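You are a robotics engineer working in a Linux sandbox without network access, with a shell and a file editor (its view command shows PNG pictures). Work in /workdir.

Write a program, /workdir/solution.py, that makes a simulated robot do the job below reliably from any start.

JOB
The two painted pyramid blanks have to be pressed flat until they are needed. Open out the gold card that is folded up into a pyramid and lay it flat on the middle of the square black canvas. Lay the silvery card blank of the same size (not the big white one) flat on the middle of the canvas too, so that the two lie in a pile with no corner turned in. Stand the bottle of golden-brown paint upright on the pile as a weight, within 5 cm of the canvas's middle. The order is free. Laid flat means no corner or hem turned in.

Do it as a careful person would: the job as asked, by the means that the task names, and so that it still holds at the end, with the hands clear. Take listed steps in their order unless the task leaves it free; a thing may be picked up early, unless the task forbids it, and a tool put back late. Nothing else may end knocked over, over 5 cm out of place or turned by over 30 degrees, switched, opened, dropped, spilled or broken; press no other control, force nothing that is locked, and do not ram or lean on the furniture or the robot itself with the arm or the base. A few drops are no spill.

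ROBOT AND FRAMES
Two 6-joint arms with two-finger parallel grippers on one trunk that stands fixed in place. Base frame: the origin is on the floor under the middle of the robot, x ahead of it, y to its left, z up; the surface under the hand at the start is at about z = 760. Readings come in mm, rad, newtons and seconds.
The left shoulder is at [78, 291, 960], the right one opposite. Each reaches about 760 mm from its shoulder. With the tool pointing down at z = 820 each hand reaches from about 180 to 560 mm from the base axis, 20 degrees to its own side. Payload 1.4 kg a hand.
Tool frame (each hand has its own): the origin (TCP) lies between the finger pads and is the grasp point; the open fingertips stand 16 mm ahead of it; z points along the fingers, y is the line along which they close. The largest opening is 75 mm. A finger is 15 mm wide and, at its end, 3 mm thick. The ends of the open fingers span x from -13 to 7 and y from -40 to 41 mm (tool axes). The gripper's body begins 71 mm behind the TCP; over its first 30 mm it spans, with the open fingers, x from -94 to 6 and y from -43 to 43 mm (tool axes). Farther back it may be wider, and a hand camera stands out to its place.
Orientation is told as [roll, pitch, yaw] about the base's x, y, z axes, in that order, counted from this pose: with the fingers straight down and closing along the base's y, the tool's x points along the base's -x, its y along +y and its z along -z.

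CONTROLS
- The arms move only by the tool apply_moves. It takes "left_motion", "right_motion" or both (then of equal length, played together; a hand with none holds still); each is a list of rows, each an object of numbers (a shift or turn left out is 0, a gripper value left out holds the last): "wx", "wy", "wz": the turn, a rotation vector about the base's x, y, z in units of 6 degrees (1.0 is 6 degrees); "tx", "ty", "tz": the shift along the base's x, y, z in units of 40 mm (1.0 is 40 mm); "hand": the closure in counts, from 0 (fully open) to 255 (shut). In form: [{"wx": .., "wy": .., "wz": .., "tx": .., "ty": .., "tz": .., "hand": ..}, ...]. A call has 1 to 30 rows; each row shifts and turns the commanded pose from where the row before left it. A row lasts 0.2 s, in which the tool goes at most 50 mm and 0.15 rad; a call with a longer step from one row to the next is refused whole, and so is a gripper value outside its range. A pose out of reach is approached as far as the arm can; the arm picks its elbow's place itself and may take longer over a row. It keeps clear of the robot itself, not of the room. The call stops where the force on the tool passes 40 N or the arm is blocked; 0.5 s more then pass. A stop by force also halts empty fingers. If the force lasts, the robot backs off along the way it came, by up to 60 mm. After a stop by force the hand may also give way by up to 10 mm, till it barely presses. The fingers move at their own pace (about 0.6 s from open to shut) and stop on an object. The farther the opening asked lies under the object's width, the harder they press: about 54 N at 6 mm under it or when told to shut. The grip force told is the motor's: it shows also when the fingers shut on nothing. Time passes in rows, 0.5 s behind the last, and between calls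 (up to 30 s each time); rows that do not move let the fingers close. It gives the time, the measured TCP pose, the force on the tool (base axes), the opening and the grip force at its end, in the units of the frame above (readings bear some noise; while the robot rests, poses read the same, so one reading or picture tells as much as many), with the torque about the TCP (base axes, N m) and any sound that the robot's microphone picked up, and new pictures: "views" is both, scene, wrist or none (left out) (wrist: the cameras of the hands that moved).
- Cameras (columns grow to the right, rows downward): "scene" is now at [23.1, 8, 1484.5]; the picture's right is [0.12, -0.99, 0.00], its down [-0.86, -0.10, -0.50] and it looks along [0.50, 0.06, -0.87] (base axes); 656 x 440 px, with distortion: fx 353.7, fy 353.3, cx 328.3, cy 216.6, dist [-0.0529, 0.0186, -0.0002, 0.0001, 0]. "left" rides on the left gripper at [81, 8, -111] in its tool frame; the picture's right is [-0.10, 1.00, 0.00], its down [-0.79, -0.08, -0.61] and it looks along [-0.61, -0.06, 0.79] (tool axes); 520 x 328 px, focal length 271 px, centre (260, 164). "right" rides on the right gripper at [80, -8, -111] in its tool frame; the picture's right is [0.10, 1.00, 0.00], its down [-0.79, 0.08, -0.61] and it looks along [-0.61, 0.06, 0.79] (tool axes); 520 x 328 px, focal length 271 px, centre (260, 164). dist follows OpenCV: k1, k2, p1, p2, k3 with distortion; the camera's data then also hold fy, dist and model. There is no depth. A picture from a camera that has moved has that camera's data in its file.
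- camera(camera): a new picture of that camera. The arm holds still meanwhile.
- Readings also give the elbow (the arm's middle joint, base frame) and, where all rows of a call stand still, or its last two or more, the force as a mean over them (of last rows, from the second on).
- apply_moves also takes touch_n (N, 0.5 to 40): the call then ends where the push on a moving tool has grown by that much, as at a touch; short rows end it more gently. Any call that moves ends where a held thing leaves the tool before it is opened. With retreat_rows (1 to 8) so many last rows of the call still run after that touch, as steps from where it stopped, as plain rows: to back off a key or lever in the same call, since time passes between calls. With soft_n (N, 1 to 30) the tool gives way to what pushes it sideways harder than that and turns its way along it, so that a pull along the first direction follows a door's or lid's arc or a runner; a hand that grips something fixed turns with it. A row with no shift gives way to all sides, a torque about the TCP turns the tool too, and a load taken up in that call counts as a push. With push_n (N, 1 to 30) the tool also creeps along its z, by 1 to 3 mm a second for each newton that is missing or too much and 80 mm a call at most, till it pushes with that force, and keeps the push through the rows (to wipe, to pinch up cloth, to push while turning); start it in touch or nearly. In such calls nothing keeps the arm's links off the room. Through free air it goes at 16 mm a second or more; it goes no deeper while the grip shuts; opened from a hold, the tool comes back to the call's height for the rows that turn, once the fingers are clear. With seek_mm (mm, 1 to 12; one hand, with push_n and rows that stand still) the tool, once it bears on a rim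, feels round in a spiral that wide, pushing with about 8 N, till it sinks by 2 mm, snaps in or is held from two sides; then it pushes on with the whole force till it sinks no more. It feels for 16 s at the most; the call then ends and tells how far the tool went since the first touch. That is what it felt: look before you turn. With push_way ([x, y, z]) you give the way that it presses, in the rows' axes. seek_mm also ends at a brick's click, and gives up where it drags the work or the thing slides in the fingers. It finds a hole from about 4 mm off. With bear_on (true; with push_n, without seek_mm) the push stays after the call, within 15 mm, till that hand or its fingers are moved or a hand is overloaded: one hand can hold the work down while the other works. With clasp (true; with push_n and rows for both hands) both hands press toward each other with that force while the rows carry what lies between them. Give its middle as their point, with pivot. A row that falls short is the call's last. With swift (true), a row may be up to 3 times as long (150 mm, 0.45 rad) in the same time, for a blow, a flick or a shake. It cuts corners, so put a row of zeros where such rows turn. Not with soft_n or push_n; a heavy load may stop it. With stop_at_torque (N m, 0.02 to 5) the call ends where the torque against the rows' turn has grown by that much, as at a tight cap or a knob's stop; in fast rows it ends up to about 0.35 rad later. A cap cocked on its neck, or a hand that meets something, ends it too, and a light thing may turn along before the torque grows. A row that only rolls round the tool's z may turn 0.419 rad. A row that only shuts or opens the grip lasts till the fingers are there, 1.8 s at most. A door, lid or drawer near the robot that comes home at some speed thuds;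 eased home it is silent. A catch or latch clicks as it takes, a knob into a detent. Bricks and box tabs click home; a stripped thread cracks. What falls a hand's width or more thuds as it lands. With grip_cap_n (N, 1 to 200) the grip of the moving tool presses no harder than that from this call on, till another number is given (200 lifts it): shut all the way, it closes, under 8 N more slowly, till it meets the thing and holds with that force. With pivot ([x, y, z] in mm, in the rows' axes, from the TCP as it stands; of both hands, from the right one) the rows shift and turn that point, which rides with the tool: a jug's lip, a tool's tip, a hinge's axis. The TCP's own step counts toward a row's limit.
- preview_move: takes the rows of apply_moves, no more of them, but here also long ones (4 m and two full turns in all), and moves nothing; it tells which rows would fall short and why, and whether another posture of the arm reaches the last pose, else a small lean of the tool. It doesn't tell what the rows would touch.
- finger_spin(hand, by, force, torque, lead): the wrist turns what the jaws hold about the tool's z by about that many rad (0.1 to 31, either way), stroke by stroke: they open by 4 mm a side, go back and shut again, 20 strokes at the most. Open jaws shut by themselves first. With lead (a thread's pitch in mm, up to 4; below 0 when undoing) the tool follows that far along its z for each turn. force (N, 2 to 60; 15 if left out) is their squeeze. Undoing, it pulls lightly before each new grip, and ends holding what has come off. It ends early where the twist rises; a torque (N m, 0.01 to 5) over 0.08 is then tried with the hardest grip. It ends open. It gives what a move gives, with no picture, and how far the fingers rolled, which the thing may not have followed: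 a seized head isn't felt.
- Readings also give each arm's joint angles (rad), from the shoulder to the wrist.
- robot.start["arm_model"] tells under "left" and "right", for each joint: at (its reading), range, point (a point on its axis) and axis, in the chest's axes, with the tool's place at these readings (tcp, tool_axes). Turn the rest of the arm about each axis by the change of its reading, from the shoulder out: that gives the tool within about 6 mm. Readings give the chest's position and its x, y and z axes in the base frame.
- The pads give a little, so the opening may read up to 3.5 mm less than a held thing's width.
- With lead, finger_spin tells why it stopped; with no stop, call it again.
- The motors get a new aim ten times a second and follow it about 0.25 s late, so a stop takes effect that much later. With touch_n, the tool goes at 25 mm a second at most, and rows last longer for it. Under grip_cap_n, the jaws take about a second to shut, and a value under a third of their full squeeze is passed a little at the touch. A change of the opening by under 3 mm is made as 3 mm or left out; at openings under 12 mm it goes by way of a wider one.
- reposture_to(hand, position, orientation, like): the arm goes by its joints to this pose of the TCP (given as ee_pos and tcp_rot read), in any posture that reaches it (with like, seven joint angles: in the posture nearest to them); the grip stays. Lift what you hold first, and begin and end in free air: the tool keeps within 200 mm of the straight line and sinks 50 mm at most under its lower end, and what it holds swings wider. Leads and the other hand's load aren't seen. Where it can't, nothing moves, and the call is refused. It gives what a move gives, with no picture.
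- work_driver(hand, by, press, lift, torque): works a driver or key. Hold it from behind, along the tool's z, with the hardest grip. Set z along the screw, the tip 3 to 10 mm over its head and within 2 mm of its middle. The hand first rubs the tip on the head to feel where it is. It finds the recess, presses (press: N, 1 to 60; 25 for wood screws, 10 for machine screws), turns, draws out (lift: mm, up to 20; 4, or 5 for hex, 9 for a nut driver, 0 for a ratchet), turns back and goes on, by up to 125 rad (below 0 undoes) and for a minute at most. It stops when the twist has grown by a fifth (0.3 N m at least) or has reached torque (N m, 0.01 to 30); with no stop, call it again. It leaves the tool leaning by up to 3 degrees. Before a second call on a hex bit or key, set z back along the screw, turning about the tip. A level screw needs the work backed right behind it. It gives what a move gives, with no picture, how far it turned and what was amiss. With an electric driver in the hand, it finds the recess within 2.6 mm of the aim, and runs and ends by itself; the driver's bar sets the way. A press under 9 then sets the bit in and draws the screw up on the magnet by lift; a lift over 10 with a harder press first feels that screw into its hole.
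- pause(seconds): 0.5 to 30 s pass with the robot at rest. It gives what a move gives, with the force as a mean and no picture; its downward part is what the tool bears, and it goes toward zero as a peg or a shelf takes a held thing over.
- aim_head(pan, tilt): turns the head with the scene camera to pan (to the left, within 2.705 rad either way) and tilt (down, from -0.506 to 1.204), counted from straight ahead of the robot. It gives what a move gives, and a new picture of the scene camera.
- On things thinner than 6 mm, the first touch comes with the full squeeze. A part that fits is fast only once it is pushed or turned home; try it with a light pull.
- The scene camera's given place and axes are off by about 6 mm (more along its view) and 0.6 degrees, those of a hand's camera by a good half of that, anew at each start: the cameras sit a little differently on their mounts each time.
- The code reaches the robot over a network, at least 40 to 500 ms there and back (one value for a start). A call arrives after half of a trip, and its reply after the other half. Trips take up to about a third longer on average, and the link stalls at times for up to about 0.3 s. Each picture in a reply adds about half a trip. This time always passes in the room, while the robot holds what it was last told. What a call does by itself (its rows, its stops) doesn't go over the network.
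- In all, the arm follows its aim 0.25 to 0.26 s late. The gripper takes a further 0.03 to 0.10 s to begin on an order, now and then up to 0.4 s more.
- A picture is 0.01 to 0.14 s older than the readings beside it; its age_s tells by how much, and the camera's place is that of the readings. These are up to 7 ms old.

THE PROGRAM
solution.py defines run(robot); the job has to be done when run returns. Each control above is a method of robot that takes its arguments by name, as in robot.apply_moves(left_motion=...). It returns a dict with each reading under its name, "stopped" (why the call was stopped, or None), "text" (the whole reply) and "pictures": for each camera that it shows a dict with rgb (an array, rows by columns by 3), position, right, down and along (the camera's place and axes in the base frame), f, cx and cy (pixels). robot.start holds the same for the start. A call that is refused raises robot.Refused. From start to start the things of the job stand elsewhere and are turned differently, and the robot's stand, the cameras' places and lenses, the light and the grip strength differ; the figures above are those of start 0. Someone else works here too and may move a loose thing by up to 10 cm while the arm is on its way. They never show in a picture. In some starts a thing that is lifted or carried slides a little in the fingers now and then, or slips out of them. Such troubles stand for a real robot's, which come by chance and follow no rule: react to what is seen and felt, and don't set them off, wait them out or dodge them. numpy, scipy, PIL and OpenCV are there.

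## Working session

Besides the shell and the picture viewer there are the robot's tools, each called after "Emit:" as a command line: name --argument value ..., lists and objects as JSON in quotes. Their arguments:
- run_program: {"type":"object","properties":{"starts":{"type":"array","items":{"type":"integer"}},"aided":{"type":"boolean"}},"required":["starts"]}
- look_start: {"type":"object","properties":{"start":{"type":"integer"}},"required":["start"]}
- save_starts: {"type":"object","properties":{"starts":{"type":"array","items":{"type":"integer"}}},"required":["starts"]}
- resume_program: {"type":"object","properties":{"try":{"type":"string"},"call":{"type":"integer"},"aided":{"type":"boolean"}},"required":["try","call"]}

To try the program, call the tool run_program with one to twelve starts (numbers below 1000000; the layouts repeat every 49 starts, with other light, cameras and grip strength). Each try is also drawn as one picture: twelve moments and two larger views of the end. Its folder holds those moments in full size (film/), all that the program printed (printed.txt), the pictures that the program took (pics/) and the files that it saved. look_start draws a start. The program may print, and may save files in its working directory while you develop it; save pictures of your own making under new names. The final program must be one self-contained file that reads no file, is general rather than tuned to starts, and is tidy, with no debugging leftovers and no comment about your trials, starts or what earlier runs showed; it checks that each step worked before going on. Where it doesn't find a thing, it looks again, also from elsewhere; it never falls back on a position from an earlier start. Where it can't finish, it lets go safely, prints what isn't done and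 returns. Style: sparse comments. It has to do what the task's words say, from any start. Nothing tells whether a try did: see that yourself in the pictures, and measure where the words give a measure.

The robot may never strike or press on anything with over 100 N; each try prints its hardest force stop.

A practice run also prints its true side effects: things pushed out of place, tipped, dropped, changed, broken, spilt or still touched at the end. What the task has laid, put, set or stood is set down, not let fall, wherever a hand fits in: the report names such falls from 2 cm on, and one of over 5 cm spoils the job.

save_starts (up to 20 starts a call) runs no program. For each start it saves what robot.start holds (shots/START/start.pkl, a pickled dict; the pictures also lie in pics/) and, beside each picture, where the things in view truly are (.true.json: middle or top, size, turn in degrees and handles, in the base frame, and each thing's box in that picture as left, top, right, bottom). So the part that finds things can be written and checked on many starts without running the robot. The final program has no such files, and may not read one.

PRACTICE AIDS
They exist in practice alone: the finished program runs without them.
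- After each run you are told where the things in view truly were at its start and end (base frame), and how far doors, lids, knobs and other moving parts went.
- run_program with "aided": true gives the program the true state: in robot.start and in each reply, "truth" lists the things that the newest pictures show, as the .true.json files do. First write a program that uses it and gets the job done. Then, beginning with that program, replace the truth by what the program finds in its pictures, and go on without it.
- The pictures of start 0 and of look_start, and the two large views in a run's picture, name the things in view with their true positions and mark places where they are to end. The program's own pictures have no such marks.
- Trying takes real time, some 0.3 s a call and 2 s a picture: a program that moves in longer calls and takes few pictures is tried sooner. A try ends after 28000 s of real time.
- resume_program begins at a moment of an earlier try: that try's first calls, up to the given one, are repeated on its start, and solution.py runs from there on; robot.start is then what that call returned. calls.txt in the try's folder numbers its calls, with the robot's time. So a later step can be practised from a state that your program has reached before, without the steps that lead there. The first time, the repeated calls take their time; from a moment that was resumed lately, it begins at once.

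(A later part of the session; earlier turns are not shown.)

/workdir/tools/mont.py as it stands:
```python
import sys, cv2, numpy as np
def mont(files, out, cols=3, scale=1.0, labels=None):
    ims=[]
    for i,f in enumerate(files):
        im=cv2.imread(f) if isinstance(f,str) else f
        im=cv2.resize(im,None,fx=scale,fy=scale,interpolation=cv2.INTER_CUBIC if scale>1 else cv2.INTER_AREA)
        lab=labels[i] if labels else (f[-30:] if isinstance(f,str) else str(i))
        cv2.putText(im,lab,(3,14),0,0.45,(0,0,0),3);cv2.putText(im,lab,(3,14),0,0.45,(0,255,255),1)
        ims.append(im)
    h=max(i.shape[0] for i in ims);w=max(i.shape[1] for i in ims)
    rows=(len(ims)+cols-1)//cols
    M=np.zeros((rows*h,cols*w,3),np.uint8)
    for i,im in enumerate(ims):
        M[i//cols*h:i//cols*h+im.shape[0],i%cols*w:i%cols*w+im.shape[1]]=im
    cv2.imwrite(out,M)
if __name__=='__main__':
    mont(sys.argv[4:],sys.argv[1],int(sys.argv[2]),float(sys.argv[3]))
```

```bash
cd /workdir; cat src/d_plan.py
```

```text
from c_find import *

HAND_BALLS = np.array([[0, 0, 0], [-15, 0, -35], [-44, 0, -86], [-44, 0, -130], [88, 0, -120], [35, 0, -115],
                       [-44, 0, -166]], float)
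HAND_RADII = np.array([14, 28, 62, 40, 26, 20, 42, 46], float)
STAND_FRONT, STAND_TOP = 170.0, 870.0
CLUTTER_TOP = TABLE_Z + 100
SCOOP_TILT = 55.0
CARRY_Z = TABLE_Z + 42
BITE = 20.0


def hand_balls(arm, p, R):
    """Middles of balls that enclose the hand, its camera and the motor that stands out from the wrist."""
    balls = p[..., None, :] + HAND_BALLS @ R.swapaxes(-1, -2)
    wrist = balls[..., -1, :]
    out = np.cross(R[..., 2], np.cross(UP, wrist - arm.points[0]))
    motor = wrist + 75 * out / np.linalg.norm(out, axis=-1, keepdims=True)
    return np.concatenate([balls, motor[..., None, :]], -2)


def beside_or_above(aside, balls, top):
    return (np.hypot(np.maximum(aside, 0), np.maximum(balls[..., 2] - top, 0)) - HAND_RADII).min(-1)


def hand_gaps(scene, balls):
    """A hand's distances from the robot's stand, the bottle and the other things."""
    to_bottle = np.linalg.norm(balls[..., :2] - scene.bottle[:2], axis=-1) - BOTTLE_RADIUS
    return (beside_or_above(balls[..., 0] - STAND_FRONT, balls, STAND_TOP),
            beside_or_above(to_bottle, balls, scene.bottle[2] + 100),
            beside_or_above(scene.free_space(balls), balls, CLUTTER_TOP))


def shortfall(gaps, wanted):
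    return np.maximum(wanted - gaps, 0)


def choose_stance(scene, arm, points, options, ahead=16.0, other=None):
    """The clearest of the options (az, tilt, roll) with which the hand reaches all points; earlier ones are liked."""
    def cost(index):
        R = tool(*options[index])
        balls = hand_balls(arm, np.array(points) - ahead * R[:, 2], R)
        stand, bottle, clutter = (gaps.min() for gaps in hand_gaps(scene, balls))
        total = 5 * shortfall(stand, 25) + shortfall(clutter, 10) / 2 + 10 * index / len(options)
        if other is not None:
            apart = np.linalg.norm(balls[:, :, None] - hand_balls(other, *other.pose()), axis=-1)
            total += 2 * shortfall((apart - HAND_RADII - HAND_RADII[:, None]).min(), 20)
        return total + (2 * shortfall(bottle, 25) if ahead else 0)

    for index in sorted(range(len(options)), key=cost):
        R = tool(*options[index])
        q = arm.solve(points[0] - ahead * R[:, 2], R)
        if q is not None and all(arm.line(point - ahead * R[:, 2], q=q) for point in points[1:]):
            return R
    raise Trouble("a place is out of reach")


def to_points(plane, z=0.0):
    return np.stack(np.broadcast_arrays(plane.real, plane.imag, z), -1)


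def blank_rim():
    """Points round a blank and their outward normals, from the held corner, with its crease along the real axis."""
    corners = (np.array([-1 - 1j, 1 - 1j, 0, 1 + 1j, -1 + 1j]) + 1 + 1j) * CARD_HALF * np.exp(-0.25j * np.pi)
    edges = list(zip(corners, np.roll(corners, -1)))
    runs = [np.linspace(a, b, round(abs(b - a) / 21.7), endpoint=False) for a, b in edges]
    rim = np.concatenate(runs)
    normal = -1j * (np.roll(rim, -1) - np.roll(rim, 1))
    return rim, normal / abs(normal)


class Carry:
    """A way to draw the silver blank onto the canvas by a corner, so that no low edge runs against the canvas's side."""

    SHARES = np.linspace(0, 1, 31)
    BLEND = np.maximum(1 - abs(5 * SHARES - np.arange(6)[:, None]), 0)
    RIM, NORMAL = blank_rim()

    def __init__(self, scene, arm, corner, crease, az):
        self.scene, self.arm, self.shoulder = scene, arm, complex(*arm.points[0][:2])
        self.start = complex(*(corner + CREASE * heading(crease))[:2])
        self.crease, self.az = crease, az
        random = np.random.default_rng(3)
        final = random.uniform(30, 135, (4000, 1)) - crease
        turns = final * np.linspace(0.2, 1, 5) ** random.uniform(0.5, 4, (4000, 1))
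        turns[:, :4] += random.normal(size=(4000, 1)) * [15, 20, 20, 10]
        shifts = (random.normal(size=(4000, 2, 1)) * [20, 30, 30, 20]).reshape(4000, 8)
        plan = best_fit(self.merit, np.c_[turns, shifts], np.full(13, 9), gaps=range(8))
        corners, turns = self.course(plan[None])
        self.turns = turns[0]
        self.grips = to_points(corners[0] + BITE * np.exp(1j * np.radians(az + self.turns)), CARRY_Z)
        self.bottle_gap = self.gaps(corners, turns)[1].min()
        self.report = {k: round(float(v[0]), 1) for k, v in self.parts(plan[None]).items()}  #dev

    def course(self, plans):
        turns = plans[:, :5] @ self.BLEND[1:]
        centres = self.start + self.SHARES * (complex(*self.scene.canvas[:2]) - self.start)
        centres = centres + (plans[:, 5:9] + 1j * plans[:, 9:]) @ self.BLEND[1:5]
        return centres - CREASE * np.exp(1j * np.radians(self.crease + turns)), turns

    def gaps(self, corners, turns):
        """The hand's distances, with its coming and going."""
        picks = np.r_[0, 0:31:3, 30]
        along = np.r_[-25, np.full(11, BITE), BITE - 45]
        az = self.az + turns[:, picks]
        p = to_points(corners[:, picks] + along * np.exp(1j * np.radians(az)), CARRY_Z - 10)
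        R = rot_z(az.ravel()).reshape(*az.shape, 3, 3) @ tool(0, SCOOP_TILT, 90)
        return hand_gaps(self.scene, hand_balls(self.arm, p, R))

    def parts(self, plans):
        scene = self.scene
        corners, turns = self.course(plans)
        ways = np.exp(1j * np.radians(self.crease + turns))[..., None]
        rim = corners[..., None] + ways * self.RIM
        depth = scene.on_canvas(to_points(rim))
        leading = (np.diff(rim, axis=1) * np.conj(ways[:, 1:] * self.NORMAL)).real > 0
        climbing = (depth[:, 1:] > 0) & (depth[:, :-1] <= 0) & leading & (abs(self.RIM) > 70)
        slant = (np.maximum(np.roll(depth, 1, -1), np.roll(depth, -1, -1)) - depth)[:, 1:] / 21.7
        swept = to_points(rim[:, ::3, ::2])
        stand, bottle, clutter = self.gaps(corners, turns)
        reach = abs(corners - self.shoulder)
        aside = wrap(self.az + turns - np.degrees(np.angle(corners - self.shoulder)))
        strain = (shortfall(aside, np.interp(reach, (220, 300, 350), (32, 10, -20)))
                  + shortfall(np.interp(reach, (220, 300, 450, 620, 710), (125, 95, 70, 36, 5)), aside))
        return {"snag": 60 * (climbing * shortfall(slant, 0.45) ** 2).sum((1, 2)),
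                "way": abs(np.diff(rim[..., ::8], axis=1)).mean(2).sum(1) / 20 + abs(np.diff(turns)).sum(1) / 15,
                "askew": abs(wrap(self.crease + turns[:, -1] - 35 - scene.canvas[2], 90)) / 10,
                "brush": shortfall(scene.free_space(swept).min(2), 15).mean(1),
                "stand": 2 * shortfall(stand, 15).max(1),
                "bottle": np.minimum(shortfall(bottle, 35).max(1) / 2, 8),
                "clutter": shortfall(clutter, 10).max(1) / 10,
                "strain": 3 * strain.max(1)}

    def merit(self, plans, _):
        return -sum(self.parts(plans).values())
```

```bash
cd /workdir; cat src/e_job.py; cat src/z_dev.py; cat build.py
```

```text
from d_plan import *

TRAVEL_Z = 945.0
SCOOP_OPENING = 30.0
CAP_Z = 91.0
PAD = np.array([-4.0, 0.0, 7.0])
TRACE = lambda *words: None  #dev


class Job:
    def __init__(self, robot):
        self.robot, self.body = robot, Body(robot)
        self.left, self.right = self.body.left, self.body.right
        self.mount, self.canvas, self.felt_table = {}, None, TABLE_Z + 8

    # Moving and feeling

    def must(self, done):
        if not done:
            raise Trouble("a move was stopped")

    def travel(self, goals, **options):
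        """Goes up, over and down to the poses."""
        paths = {}
        for arm, (p, R) in goals.items():
            path, here = [arm.q], arm.pose()[0]
            for back in (0, 25, 50):
                if arm.pose(path[-1])[0][2] < TRAVEL_Z - 10:
                    path += arm.line(at_height(here - back * heading(arm.bearing(here)), TRAVEL_Z), step=25) or []
            q = arm.solve(at_height(p, max(p[2], TRAVEL_Z)), R)
            if q is None:
                raise Trouble("a place is out of reach")
            path += arm.swing(q, path[-1])
            descent = arm.line(p, q=q)
            paths[arm] = descent and path + descent
        self.must(self.body.play(paths, **options))

    def rest_pose(self, arm, back=0):
        side = 1 if arm is self.left else -1
        return np.array([260 - back, side * 470, 1050]), tool(side * 35, 15)

    def height(self, arm):
        return arm.measured(self.body.reply)[0][2]

    def touch_down(self, arm, press, **options):
        """Lowers the hand till it stops sinking, and leaves it told to go deeper by press."""
        lag = np.inf
        for _ in range(24):
            before = self.height(arm)
            self.body.shift(arm, -7 * UP, step=7.5)
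            level = self.height(arm)
            held = level - arm.pose()[0][2] - lag
            if before - level < 2.5 and held > 6:
                break
            lag = min(lag, level - arm.pose()[0][2])
        else:
            raise Trouble("no surface is felt")
        self.body.shift(arm, (held - press) * UP, step=5, rest=1, **options)
        for _ in range(3):
            if self.height(arm) > level + 0.8:
                self.body.shift(arm, -2 * UP, rest=1, **options)
        TRACE("touch", arm.side, "tip z", round(level + 16 * arm.pose()[1][2, 2]), "lag", round(lag), "held", round(held), "now", round(self.height(arm) - level, 1))  #dev
        return level

    def creep(self, arm, way, level):
        """Slides a fingertip over the table in short steps, easing off where it sticks and sinking where it floats."""
        def behind():
            return (arm.pose()[0] - arm.measured(self.body.reply)[0]) @ way / np.linalg.norm(way)

        steps, usual = int(np.linalg.norm(way) / 6) + 1, behind()
        log = []  #dev
        for _ in range(steps):
            rise = 2.0 if behind() > usual + 4.5 else -1.5 if self.height(arm) > level + 0.8 else 0.0
            self.must(self.body.shift(arm, way / steps + rise * UP, step=4))
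            log.append("%.0f/%.1f/%.0f" % (behind() - usual, self.height(arm) - level, np.linalg.norm(self.body.reply["right_contact_force"])))  #dev
        TRACE("creep", *log)  #dev

    # Looking

    def survey(self):
        for back, pan, tilt in ((0, 0.0, 0.95), (60, -0.2, 0.85), (60, 0.2, 1.05)):
            self.travel({arm: self.rest_pose(arm, back) for arm in (self.left, self.right)})
            self.robot.aim_head(pan=pan, tilt=tilt)
            scene = self.look()
            if not scene.missing():
                self.canvas = scene.canvas
                return scene
        raise Trouble("not found: " + ", ".join(scene.missing()))

    def look(self):
        return Scene(self.robot.camera(camera="scene")["pictures"]["scene"], self.canvas)

    def hand_view(self, arm):
        return View(self.body.reply["pictures"][arm.side], arm.measured(self.body.reply)[1] @ self.mount.get(arm, 0 * UP))

    def lower_finger(self, arm, behind=0.0):
        """The point of the lower finger's tip that the hand's camera sees."""
        p, R = arm.measured(self.body.reply)
        return p + R @ [5, -self.body.opening(arm) / 2 - 1.5, 16 - behind]

    def learn_mount(self, arm):
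        """Finds how the hand's camera sits from where the lower fingertip shows."""
        view, tip = View(self.body.reply["pictures"][arm.side]), self.lower_finger(arm)
        pixel = find_fingertip(view, tip, self.lower_finger(arm, 40))
        if pixel is not None:
            ray = view.ray(pixel)
            seen = view.origin + ray * np.linalg.norm(tip - view.origin) / np.linalg.norm(ray)
            self.mount[arm] = (tip - seen) @ arm.measured(self.body.reply)[1]
        TRACE("mount", np.round(self.mount.get(arm, 0), 1))  #dev

    # The silver blank, with the pyramid riding on it

    def approach(self, corner, crease):
        return crease + np.clip(wrap(self.right.bearing(corner) - crease), -18, 18)

    def room_needed(self, scene, corner, crease):
        """The least shift of the silver blank that lets a finger get at its corner past the canvas."""
        rim = to_points(complex(*corner[:2]) + Carry.RIM * np.exp(1j * np.radians(crease)))

        def cost(shift):
            lane = corner + shift - np.outer(np.arange(0, 71, 10), heading(self.approach(corner + shift, crease)))
            blocked = max(scene.on_canvas(lane).max() + 16, 0)
            if not shift.any():
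                return 1000 * blocked
            return (np.linalg.norm(shift) + 20 * blocked + 3 * max(scene.on_canvas(rim + shift).max() + 10, 0)
                    + shortfall(scene.free_space(rim + shift).min(), 15)
                    + 2 * max(flat_distance(corner + shift, self.right.points[0]) - 660, 0))

        return min(grid(np.arange(-40, 111, 10.0), np.arange(-100, 101, 10.0), [0]), key=cost)

    def finger_stance(self, scene, arm, points, tilts, turns):
        options = [(arm.bearing(points[0]) + turn, tilt, 90) for tilt in tilts for turn in turns]
        return choose_stance(scene, arm, points, options)

    def fetch_cards(self, scene):
        corner, crease = scene.on_silver(-CARD_HALF, -CARD_HALF), wrap(scene.silver[2] + 45)
        room = self.room_needed(scene, corner, crease)
        az = self.approach(corner + room, crease)
        carry = Carry(scene, self.right, corner + room, crease, az)
        TRACE("room", room.round(), "az", round(az), "bottle gap", round(carry.bottle_gap), (carry.turns[::6] + crease).round(), carry.report)  #dev
        if carry.bottle_gap < 25:
            return self.move_bottle_aside(scene, carry)
        self.pin_silver(scene, room)
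        if room.any():
            self.body.shift(self.right, 45 * UP)
        level = self.scoop_corner(corner + room, crease, az, not room.any())
        self.must(self.body.shift(self.left, 50 * UP))
        self.travel({self.left: self.rest_pose(self.left)})
        self.draw_silver(carry, level + 20)

    def pin_silver(self, scene, room):
        """Pins the blank with the left hand; if room is needed before its corner, both hands draw it back."""
        spots = {self.left: scene.on_silver(-70, 64)}
        if room.any():
            spots[self.right] = scene.on_silver(-66, -66)
        goals = {}
        for arm, spot in spots.items():
            over = spot + room + 60 * UP
            R = self.finger_stance(scene, arm, [spot + 60 * UP, spot, spot + room + 12 * heading(scene.silver[2]), over],
                                   (40, 46, 52, 58), (0,))
            goals[arm] = spot - 16 * R[:, 2] + 42 * UP, R
        self.travel(goals, hand=SHUT)
        for arm in spots:
            level = self.touch_down(arm, 8)
        if room.any():
            self.felt_table = level + 16 * self.right.pose()[1][2, 2] + TABLE_Z - spots[self.right][2]
            self.must(self.body.play({arm: arm.line(arm.pose()[0] + room, step=8) for arm in spots}))

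    def scoop_corner(self, corner, crease, az, from_afar):
        """Slides the right hand's lower finger under the corner and shuts; gives the hand's height on the table."""
        body, arm = self.body, self.right
        ahead, aside, R = heading(az), heading(az + 90), tool(az, SCOOP_TILT, 90)
        tip = R @ [5, -SCOOP_OPENING / 2 - 1.5, 16]
        corner = corner + (self.felt_table - TABLE_Z) * UP
        hover, options = corner - tip - 25 * ahead + 32 * UP, dict(hand=counts(SCOOP_OPENING), rest=2, views="wrist")
        if from_afar:
            self.travel({arm: (hover, R)}, **options)
        else:
            self.must(body.slide(arm, hover, R, **options))
        self.learn_mount(arm)
        view = self.hand_view(arm)
        pixel = find_corner(view, corner, crease)
        if pixel is None:
            raise Trouble("the silver card's corner is not where it was")
        TRACE("hover corner", (view.hit(pixel, corner[2] + 2) - corner).round())  #dev
        miss = view.hit(pixel, corner[2] + 2) - self.lower_finger(arm)
        for attempt in range(4):
            body.shift(arm, at_height(miss - 15 * ahead + 5 * aside, -5 if attempt == 0 else 0), step=8)
            level = self.touch_down(arm, 4, views="wrist")
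            finger, close = self.lower_finger(arm), self.hand_view(arm)
            corner = view.hit(pixel, finger[2] + 2)
            seen = find_corner(close, corner, crease)
            if seen is not None and flat_distance(close.hit(seen, corner[2]), corner) < 18:
                view, pixel, corner = close, seen, close.hit(seen, corner[2])
            miss = corner - finger
            TRACE("miss ahead %.1f aside %.1f" % (miss @ ahead, miss @ aside), view is close)  #dev
            if 5 < miss @ ahead < 26 and abs(miss @ aside + 5) < 3.5:
                break
            body.shift(arm, 22 * UP, step=10)
        self.creep(arm, (miss @ ahead + 9) * ahead, level)
        self.must(body.shift(arm, 13 * ahead + 6 * UP, step=4, views="wrist"))
        body.shift(arm, 4 * UP, hand=SHUT, rest=4, views="wrist")
        TRACE("grip", body.opening(arm))  #dev
        if not self.holds_card():
            raise Trouble("the silver card's corner was missed")
        return level

    def holds_card(self):
        return 0.15 < self.body.opening(self.right) < 6

    def draw_silver(self, carry, z):
        body, arm = self.body, self.right
        self.must(body.slide(arm, at_height(arm.pose()[0], z), step=8))
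        p, R = arm.pose()
        path = [arm.q]
        for grip, turn in zip(carry.grips, carry.turns):
            path += arm.line(p + grip - carry.grips[0], rot_z(turn) @ R, 16, path[-1]) or []
        self.must(body.play({arm: path}, rest=1))
        TRACE("carried", body.opening(arm))  #dev
        scene = self.look()
        if self.holds_card() and scene.silver is not None:
            miss = at_height(scene.canvas[:2] - scene.silver[:2], 0)
            if 8 < np.linalg.norm(miss) < 60:
                body.shift(arm, miss, step=8)
        body.shift(arm, -5 * UP, hand=counts(16), rest=3)
        body.shift(arm, -40 * heading(azimuth(arm.pose()[1][:, 2])), step=10)

    # The gold blank

    def press_gold(self, scene, behind, press):
        """Presses the gold blank's middle face down with the left hand, so far behind its apex."""
        body, arm = self.body, self.left
        apex = at_height(scene.gold, scene.base + scene.gold[3])
        spot = apex - behind * heading(scene.gold[2])
        options = [(arm.bearing(spot) + turn, tilt, roll)
                   for tilt in (30, 40) for turn in (-20, -40, 0, 20) for roll in (-90, 90)]
        R = choose_stance(scene, arm, [spot + 60 * UP, at_height(spot, CANVAS_Z - 10)], options)
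        over = spot + 30 * UP - 16 * R[:, 2]
        lookout = at_height(over + 45 * R[:, 0], CANVAS_Z + 165)
        self.travel({arm: (lookout, R)}, hand=SHUT, rest=2, views="wrist")
        view = self.hand_view(arm)
        shift = seen_shift(view, goldness(view), blank_shape(scene.gold[None], scene.base)[0], apex, 0.25)
        TRACE("gold shift", None if shift is None else shift.round(), round(MATCH[-1], 2))  #dev
        if shift is None or np.linalg.norm(shift) > 50:
            raise Trouble("the gold card is not where it was")
        self.must(body.slide(arm, over + at_height(shift, 0)))
        self.must(body.slide(arm, at_height(arm.pose()[0], CANVAS_Z + 28 - 16 * R[2, 2]), step=7))
        self.touch_down(arm, press)

    def centre_pile(self, scene, miss):
        self.press_gold(scene, 30, 7)
        self.body.shift(self.left, miss, step=6)

    # The bottle

    def bottle_stances(self, scene, goal):
        """The right hand's orientations for taking the bottle and for setting it down at the goal."""
        arm, cap, over = self.right, scene.bottle + CAP_Z * UP, goal + CAP_Z * UP
        for tilt in (30, 38, 46, 54, 62):
            try:
                return [choose_stance(scene, arm, [at_height(point, TRAVEL_Z), point + 20 * heading(arm.bearing(point))],
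                                      [(arm.bearing(point) + turn, tilt, 0) for turn in (0, 15, -15, 30, -30, 45, 60)],
                                      0, self.left) for point in (cap, over)]
            except Trouble:
                continue
        raise Trouble("the bottle is out of reach")

    def take_bottle(self, scene, R):
        """Grips the bottle's cap; gives where the hand found the bottle's foot."""
        body, arm, foot = self.body, self.right, scene.bottle
        self.travel({arm: (foot + CAP_Z * UP - R @ PAD - 65 * R[:, 2], R)}, hand=0, rest=2, views="wrist")
        if arm not in self.mount:
            self.learn_mount(arm)
        for parts, spread, short in ((BOTTLE, 18, 25), (CAP, 8, 0), (CAP, 5, 0), (CAP, 5, 0)):
            seen = find_bottle_close(self.hand_view(arm), foot, parts, spread)
            if seen is None or flat_distance(seen, foot) > 3 * spread:
                raise Trouble("the bottle is not where it was")
            foot = seen
            miss = foot + CAP_Z * UP - R @ PAD - short * R[:, 2] - arm.measured(body.reply)[0]
            TRACE("bottle tilt", round(np.degrees(np.arccos(-R[2, 2]))), "shift", (foot - scene.bottle).round(), "miss", (miss @ R).round(), round(MATCH[-1], 2))  #dev
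            if np.linalg.norm(miss) < 3.5:
                break
            self.must(body.shift(arm, miss, step=10, rest=2, views="wrist"))
        body.grip(arm, SHUT, rest=4)
        TRACE("cap", body.opening(arm))  #dev
        if not self.holds_bottle():
            raise Trouble("the bottle's cap was missed")
        return foot

    def holds_bottle(self):
        return 28 < self.body.opening(self.right) < 42 and self.body.reply["right_finger_force"] > 5

    def bottle_route(self, scene, goal):
        """Places for the bottle's foot: close over the table and the pile, and round other things."""
        shares = np.linspace(0, 1, 25)[:, None]
        bow = np.sin(np.pi * shares) * heading(azimuth(goal - scene.bottle) + 90)
        for width in (0, 30, -30, 60, -60, 100, -100):
            feet = scene.bottle + shares * (goal - scene.bottle) + width * bow
            free = scene.free_space(feet)
            if free.min() >= min(BOTTLE_RADIUS + 10, free[0] - 5, free[-1] - 5):
                feet[:, 2] = np.interp(scene.on_canvas(feet), (-110, -70), (TABLE_Z, CANVAS_Z + 6)) + 16
                return feet
        return np.array([at_height(foot, CLUTTER_TOP + 16) for foot in scene.bottle + shares * (goal - scene.bottle)])

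    def move_bottle(self, scene, goal):
        body, arm = self.body, self.right
        first, final = self.bottle_stances(scene, goal)
        shift = at_height(self.take_bottle(scene, first) - scene.bottle, 0)
        offset, feet = arm.pose()[0] - scene.bottle, self.bottle_route(scene, goal)
        path = [arm.q]
        for share, foot in zip(np.linspace(0, 1, len(feet)), feet):
            R = rot(share * rotvec(final @ first.T)) @ first
            path += arm.line(foot + offset - share * shift / 2, R, 20, path[-1]) or []
        carried = body.play({arm: path}, views="both")
        TRACE("bottle over", body.opening(arm), body.reply["right_finger_force"], "top", feet[:, 2].max())  #dev
        if not carried or not self.holds_bottle():
            raise Trouble("the bottle was not brought")
        self.let_go(arm)

    def move_bottle_aside(self, scene, carry):
        spots = grid(np.arange(330, 720, 15.0), np.arange(-450, 0, 15.0), [TABLE_Z])
        to_hand = np.linalg.norm(spots[:, None, :2] - carry.grips[:, :2], axis=-1).min(1)
        merit = (np.minimum(to_hand, 270) + 3 * np.minimum(scene.free_space(spots), 75)
                 + 3 * np.minimum(-scene.on_canvas(spots), 75) - 0.2 * np.linalg.norm(spots - scene.bottle, axis=1)
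                 - 3 * np.maximum(np.linalg.norm((spots - self.right.points[0])[:, :2], axis=1) - 620, 0))
        TRACE("aside to", spots[merit.argmax()])  #dev
        self.move_bottle(scene, spots[merit.argmax()])

    # The whole job

    def let_go(self, arm):
        """Sets down what the hand holds, and draws the hand back."""
        body = self.body
        if arm is self.right and self.holds_bottle():
            self.touch_down(arm, 3)
            body.grip(arm, counts(48))
            body.grip(arm, 0, rest=2)
        elif arm is self.right and body.opening(arm) < 10:
            body.grip(arm, counts(16))
        if arm.pose()[0][2] < TRAVEL_Z - 20:
            body.shift(arm, -55 * arm.pose()[1][:, 2], step=12)

    def next_step(self):
        """Does what is due next; True if nothing is."""
        scene = self.survey()
        miss = scene.middle - at_height((scene.gold[:2] + scene.silver[:2]) / 2, CANVAS_Z)
        place = at_height((scene.gold[:2] + scene.middle[:2]) / 2, CANVAS_Z + 2)
        if scene.bottle[2] > TABLE_Z:
            if flat_distance(scene.bottle, scene.middle) < 32:
                return True
            self.move_bottle(scene, place)
        elif flat_distance(scene.silver, scene.middle) > 110:
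            self.fetch_cards(scene)
        elif scene.gold[3] > 62:
            self.press_gold(scene, 18, 8)
        elif np.linalg.norm(miss) > 22:
            self.centre_pile(scene, miss)
        else:
            self.press_gold(scene, 72, 5)
            self.move_bottle(scene, place)
        return False


def run(robot):
    job = Job(robot)
    for _ in range(10):
        try:
            if job.next_step():
                return
        except Trouble as trouble:
            print("Trying again:", trouble)
            if str(trouble).startswith("not found"): return  #dev
            job.let_go(job.right)
            job.let_go(job.left)
import pickle, copy, time
np.set_printoptions(suppress=True, linewidth=200)
REC, TRUTH, LOG = [], {}, open('log.txt', 'w')
def TRACE(*w):
    print(*w, file=LOG, flush=True)
    if VERBOSE: print(*w)
def _truth():
    T, o = TRUTH, ''
    try:
        c = np.array(T['black canvas panel']['centre'][:2]); o += f"can {c} "
        for k, n in (('sil', 'top silver blank'), ('gold', 'folded gold pyramid')):
            t = T[n]; C = np.array(t['own_corners'], float)
            m = least_squares(lambda a: np.linalg.norm(C - a, axis=1) - 152.7, np.r_[C.mean(0)[:2], t['top_z'] + 1]).x
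            o += f"{k} {(m[:2] - c).round()} az {azimuth(C[0] + C[1] - C[2] - C[3]):.0f} top {t['top_z'] - 760:.0f} open {t['lies_open']} "
        b = T['gold paint bottle']; o += f"bot {np.array(b['centre'][:2]) - c} z {b['foot_top_z'][0] - 760} tilt {b['tilt']}"
    except KeyError: pass
    return o.replace('. ', ' ').replace('.]', ']')
class Spy:
    def __init__(s, robot): s.robot, s.start, s.Refused, s.n = robot, robot.start, robot.Refused, 0
    def __getattr__(s, name):
        def call(**k):
            r = getattr(s.robot, name)(**k); s.n += 1
            LAST.update(r)
            for t in r.get('truth') or []: TRUTH[t['name']] = t
            if r.get('stopped') or 'out of reach' in r['text']: TRACE('  STOP call', s.n, r.get('stopped'), r['text'][:160] if not r.get('stopped') else '')
            if r.get('pictures') and name != 'aim_head':
                import sys
                f = sys._getframe(1); names = []
                while f: names.append(f.f_code.co_name); f = f.f_back
                tag = next(n for n in names if n not in ('play', 'slide', 'shift', 'grip', 'travel', 'look'))
                P = {c: {a: (cv2.imencode('.png', v)[1] if a == 'rgb' else v) for a, v in p.items()} for c, p in r['pictures'].items()}
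                REC.append((tag, P, copy.deepcopy(TRUTH), {a: v for a, v in LAST.items() if a not in ('pictures', 'truth', 'text')}))
                pickle.dump(REC, open('rec.pkl', 'wb'))
            SPY[0] = s.n
            return r
        return call
SPY, LAST = [0], {}
_look, _run = Job.look, run
def look(self):
    MATCH.clear(); s = _look(self); c = s.canvas if s.canvas is not None else np.zeros(3)
    f = lambda p: None if p is None else np.r_[p[:2] - c[:2], p[2:]].round().astype(int).tolist()
    TRACE(f'[{SPY[0]}] LOOK can', c.round(), 'sil', f(s.silver), 'gold', f(s.gold), 'bot', f(s.bottle), np.round(MATCH, 2))
    if TRUTH: TRACE('    TRUE', _truth())
    return s
Job.look = look
_print = print
def run(robot):
    global print
    def print(*w, **k):
        if not k and not VERBOSE: _print(*w, file=LOG, flush=True)
        _print(*w, **k)
    for t in robot.start.get('truth') or []: TRUTH[t['name']] = t
    _run(Spy(robot))
VERBOSE = False
import sys,glob,re
final='final' in sys.argv
parts=[]
for f in sorted(glob.glob('/workdir/src/[a-y]_*.py'))+([] if final else ['/workdir/src/z_dev.py']):
    L=[l for l in open(f).read().split('\n') if not re.match(r'from [a-z]_\w+ import \*',l) and not (final and l.endswith('#dev'))]
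    parts.append('\n'.join(L).strip('\n'))
s=parts[0]
for p in parts[1:]: s+='\n\n\n'+p
open('/workdir/solution.py','w').write(s+'\n')
compile(s,'solution.py','exec')
```

```bash
cd /workdir; ls runs | tail -20; ls runs/024_start80; cat runs/024_start80/log.txt; cat tools/brief.py; cat tools/rec.py; cat tools/tscene.py; cat tools/tplan.py; cat tools/ed.py
```

```text
018_start16
018_start3
018_start5
019_start21
019_start26
019_start9
020_start10
020_start21
020_start9
021_start0
022_start0
023_start50
023_start54
023_start66
023_start97
024_start60
024_start66
024_start80
024_start87
024_start97
calls.txt
film
film.png
log.txt
pics
printed.txt
rec.pkl
solution.py
[3] LOOK can [272.  67.  78.] sil [366, 15, 346, 0] gold [400, 24, 178, 88] bot [139, -258, 760] [0.44 0.71 0.74 0.79]
    TRUE can [276  74] sil [368   8] az -15 top 7 open 1.0 gold [405  18] az 178 top 91 open 0.73 bot [ 134 -265] z 0.0 tilt 0
room [0. 0. 0.] az 34 bottle gap -44 [ 31.  33.  33.  46.  76. 113.] {'snag': 0.0, 'way': 28.4, 'askew': 0.0, 'brush': 7.2, 'stand': 0.0, 'bottle': 8.0, 'clutter': 0.0, 'strain': 0.0}
aside to [ 465. -285.  760.]
mount [-3.2  2.1 -1.3]
bottle tilt 30 shift [  3.   3. -11.] miss [-1.  2. 53.] 0.6
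bottle tilt 30 shift [-1.  0. -7.] miss [ 4. -1. 16.] 0.82
bottle tilt 30 shift [ 0.  0. -7.] miss [-2. -1.  2.] 0.84
cap 35.6
bottle over 35.6 51.2 top 787.893851482564
touch right tip z 834 lag -8 held 11 now 0.7
[19] LOOK can [273.  66.  78.] sil [365, 15, 346, 0] gold [398, 24, 178, 88] bot [188, -348, 760] [0.44 0.71 0.79 0.79]
    TRUE can [276  74] sil [368   8] az -15 top 7 open 1.0 gold [405  18] az 178 top 91 open 0.73 bot [ 185 -356] z 0.0 tilt 0
room [0. 0. 0.] az 34 bottle gap 34 [ 31.  26.  27.  46.  78. 119.] {'snag': 0.0, 'way': 29.7, 'askew': 0.6, 'brush': 7.9, 'stand': 0.0, 'bottle': 0.6, 'clutter': 0.0, 'strain': 0.0}
touch left tip z 764 lag -5 held 8 now 0.0
mount [-2.4  1.4 -1.3]
hover corner [-14.   2.   2.]
touch right tip z 766 lag -3 held 8 now 0.4
miss ahead 28.2 aside -10.0 True
touch right tip z 766 lag -2 held 11 now 0.2
miss ahead 16.9 aside -6.7 True
creep 1/0.2/8 1/0.5/7 1/0.5/8 1/0.3/8 0/0.6/8
grip 1.4
carried 1.4
[59] LOOK can [0. 0. 0.] sil None gold [404, 165, 197, 85] bot None [0.28 0.65 0.36]
    TRUE can [268  74] sil [10 16] az 72 top 44 open 1.0 gold [149 100] az -162 top 92 open 0.78 bot [ 193 -356] z 0.0 tilt 0
[64] LOOK can [277.  42.  80.] sil [12, 15, 72, 0] gold [126, 105, 204, 83] bot [186, -325, 760] [0.38 0.67 0.79 0.62 0.77]
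    TRUE can [280  50] sil [10 13] az 73 top 21 open 1.0 gold [144 111] az -156 top 91 open 0.82 bot [ 181 -332] z 0.0 tilt 0
gold shift [17. -6.  2.] 0.63
touch left tip z 780 lag -4 held 8 now 0.1
[77] LOOK can [276.  43.  80.] sil [15, 15, 71, 0] gold [127, 107, 210, 33] bot [186, -325, 760] [0.38 0.61 0.78 0.54 0.78]
    TRUE can [280  50] sil [14 14] az 71 top 21 open 1.0 gold [139 111] az -151 top 40 open 1.0 bot [ 181 -332] z 0.0 tilt 0
gold shift [ 15.  -4. -14.] 0.64
touch left tip z 769 lag -4 held 18 now 2.3
[96] LOOK can [0. 0. 0.] sil None gold [359, 104, 202, 23] bot [462, -282, 760] [0.15 0.74 0.78]
    TRUE can [279  50] sil [-34 -11] az 72 top 20 open 1.0 gold [79 57] az -158 top 42 open 1.0 bot [ 182 -332] z 0.0 tilt 0
[99] LOOK can [0. 0. 0.] sil None gold [359, 103, 202, 22] bot [461, -283, 760] [0.17 0.75 0.77]
    TRUE can [279  50] sil [-34 -11] az 72 top 20 open 1.0 gold [79 57] az -158 top 42 open 1.0 bot [ 182 -332] z 0.0 tilt 0
[102] LOOK can [0. 0. 0.] sil None gold [359, 106, 202, 21] bot [462, -282, 760] [0.13 0.73 0.78]
    TRUE can [279  50] sil [-34 -11] az 72 top 20 open 1.0 gold [79 57] az -158 top 42 open 1.0 bot [ 182 -332] z 0.0 tilt 0
Trying again: not found: canvas, silver card
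import sys,glob,re
# compact per-run summary
for d in sorted(glob.glob('/workdir/runs/'+sys.argv[1]+'*')):
    L=open(d+'/log.txt').read().split('\n');o=[]
    for l in L:
        if l.startswith('room'): o.append(re.sub(r'\s+',' ',l.split('{')[0]).replace('.',''))
        elif l.startswith('miss ahead'): w=l.split();o.append(f'm{float(w[2]):.0f},{float(w[4]):.0f}'+('' if w[5]=='True' else '?'))
        elif l.startswith(('creep','grip','cap ','aside','carried')): o.append(l)
        elif l.startswith('gold shift'): o.append('G'+l.split()[-1])
        elif l.startswith('bottle tilt'): o.append('B'+re.sub(r'\s+',' ',l.split('miss')[1]).replace('. ',' ').replace('.]',']').strip())
        elif 'STOP' in l: o.append(l.strip()[:90])
        elif l.startswith(('Trying','Not')): o.append('!!'+l)
    T=[l for l in L if 'TRUE' in l] or [l for l in L if 'LOOK' in l]
    print('==',d.split('/')[-1],' | '.join(o)[:int(sys.argv[2]) if len(sys.argv)>2 else 900]);print('  END',T[-1].strip()[:170])
import sys,glob,pickle,cv2,numpy as np,re
sys.path.insert(0,'/workdir/tools')
from mont import mont
def load(pattern,tags,cam):
    out=[]
    for r in sorted(glob.glob('/workdir/runs/'+pattern+'*')):
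        try: R=pickle.load(open(r+'/rec.pkl','rb'))
        except Exception: continue
        for tag,P,T,rep in R:
            if re.fullmatch(tags,tag) and cam in P:
                p=dict(P[cam]);p['rgb']=cv2.imdecode(p['rgb'],1);out.append((r.split('/')[-1],tag,p,T,rep))
    return out
if __name__=='__main__':
    # pattern tags cam cols scale [x0 y0 x1 y1]
    D=load(*sys.argv[1:4]);box=list(map(int,sys.argv[6:10]))
    ims=[d[2]['rgb'][:,:,::-1].copy() for d in D]
    if box: ims=[i[box[1]:box[3],box[0]:box[2]] for i in ims]
    mont(ims,'/workdir/view/a.png',int(sys.argv[4]),float(sys.argv[5]),[d[0].replace('start','')+' '+d[1] for d in D])
import sys,time;sys.path[:0]=['/workdir/tools','/workdir/src']
from tfind import *
for run,tag,p,T,rep in load(sys.argv[1],sys.argv[2],'scene'):
    MATCH.clear();t=time.time();s=Scene(p)
    print(run,tag[:6],'c',d(s.canvas,tcanvas(T),90),'g',d(s.gold,tgold(T)),'s',d(s.silver,tsilver(T)),'b',d(s.bottle,tbottle(T)),np.round(MATCH,2),f'{time.time()-t:.1f}s')
import sys,time,pickle;sys.path[:0]=['/workdir/tools','/workdir/src']
from tfind import *
from d_plan import *
from layouts import things
ims=[]
for s in map(int,sys.argv[1:]) if len(sys.argv)>1 else range(49):
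    T=things(s);st=pickle.load(open(f'/workdir/shots/{s}/start.pkl','rb'));arm=Arm(st,'right')
    sc=Scene.__new__(Scene);sc.canvas=tcanvas(T);sc.silver=tsilver(T);sc.gold=tgold(T)
    sc.bottle=tbottle(T) if 'gold paint bottle' in T else np.array([700,-250,760.])
    m=np.ones((220,320),np.uint8)
    W=at_height(sc.silver,0)+(np.array([[361,334,0],[656,286,0],[698,545,0],[425,594,0]])-[694,134,0])@rot_z(sc.silver[2]+15).T
    cv2.fillConvexPoly(m,np.int32((W[:,1::-1]+[800,0])/5),0);sc.free_map=5*cv2.distanceTransform(m,2,5)
    c=sc.on_silver(-108,-108)
    for room in range(0,130,10):
        c2=c+room*heading(sc.silver[2]-10);az=arm.bearing(c2)
        if sc.on_canvas(c2-np.outer(np.arange(0,61,10),heading(az))).max()<-16:break
    t=time.time();P=Carry(sc,arm,c2,sc.silver[2]+45,az)
    print(s,'room',room,f'off {az-sc.silver[2]-45:.0f} bgap {P.bottle_gap:.0f}',(P.turns[::6]+P.crease).round().astype(int).tolist(),{k:v for k,v in P.report.items() if v>0.5 and k not in('way','askew')})
    im=np.full((380,400,3),255,np.uint8);px=lambda p:np.int32(np.c_[200-(p[:,1]-50)/2,380-(p[:,0]-150)/2])
    cv2.fillConvexPoly(im,px(canvas_shape(sc.canvas[None])[0,0]),(190,190,190));cv2.polylines(im,[px(W)],True,(0,160,0));cv2.circle(im,px(sc.bottle[None])[0],16,(0,100,200),-1)
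    for i in range(0,31,6):
        cv2.polylines(im,[px(to_points(complex(*P.grips[i,:2])-20*np.exp(1j*np.radians(az+P.turns[i]))+np.exp(1j*np.radians(P.crease+P.turns[i]))*P.RIM))],True,(255-8*i,0,8*i))
    cv2.polylines(im,[px(P.grips)],False,(0,0,0),2);ims.append(im)
if len(ims)<20: mont(ims,'/workdir/view/a.png',4,0.9,sys.argv[1:])
print(time.time()-t)
def ed(f,*pairs):
    f='/workdir/src/'+f;s=open(f).read()
    for a,b in zip(pairs[::2],pairs[1::2]):
        assert s.count(a)==1,(s.count(a),a)
        s=s.replace(a,b)
    open(f,'w').write(s)
def cut(f,start,end,new):
    f='/workdir/src/'+f;s=open(f).read();i=s.index(start);j=s.index(end,i+1) if end else len(s)
    open(f,'w').write(s[:i]+new+s[j:])
```

View /workdir/runs/024_start80/film.png

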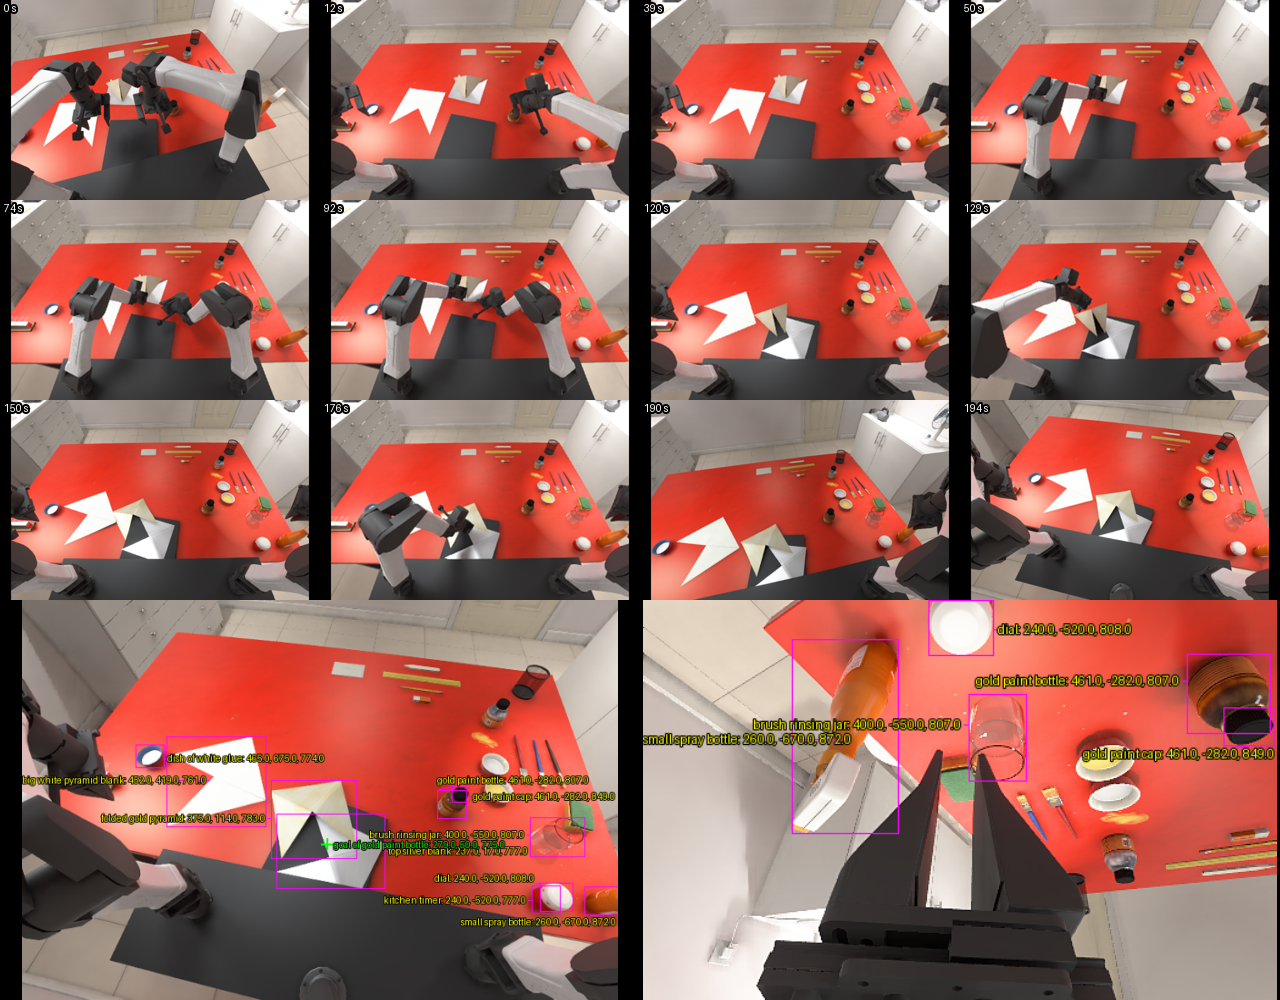

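```bash
cd /workdir; ls runs/024_start80/film; cat runs/024_start80/printed.txt; sed -n 40,64p runs/024_start80/calls.txt | cut -c1-200; python tools/rec.py 024_start80 'survey|draw_silver' scene 3 0.8
```

```text
00_0s.png
01_12s.png
02_39s.png
03_50s.png
04_74s.png
05_92s.png
06_120s.png
07_129s.png
08_150s.png
09_176s.png
10_190s.png
11_194s.png
Trying again: not found: canvas, silver card
40 75.2 s apply_moves
41 76.1 s apply_moves
42 77.0 s apply_moves
43 77.9 s apply_moves
44 78.8 s apply_moves
45 80.1 s apply_moves
46 81.3 s apply_moves
47 82.6 s apply_moves
48 83.7 s apply_moves
49 84.8 s apply_moves
50 85.9 s apply_moves
51 87.0 s apply_moves
52 88.5 s apply_moves
53 90.3 s apply_moves
54 91.5 s apply_moves
55 98.2 s apply_moves
56 99.3 s apply_moves
57 106.0 s apply_moves
58 109.7 s apply_moves
59 109.9 s camera
60 112.3 s apply_moves
61 113.8 s apply_moves
62 119.8 s apply_moves
63 120.9 s aim_head
64 121.2 s camera
```

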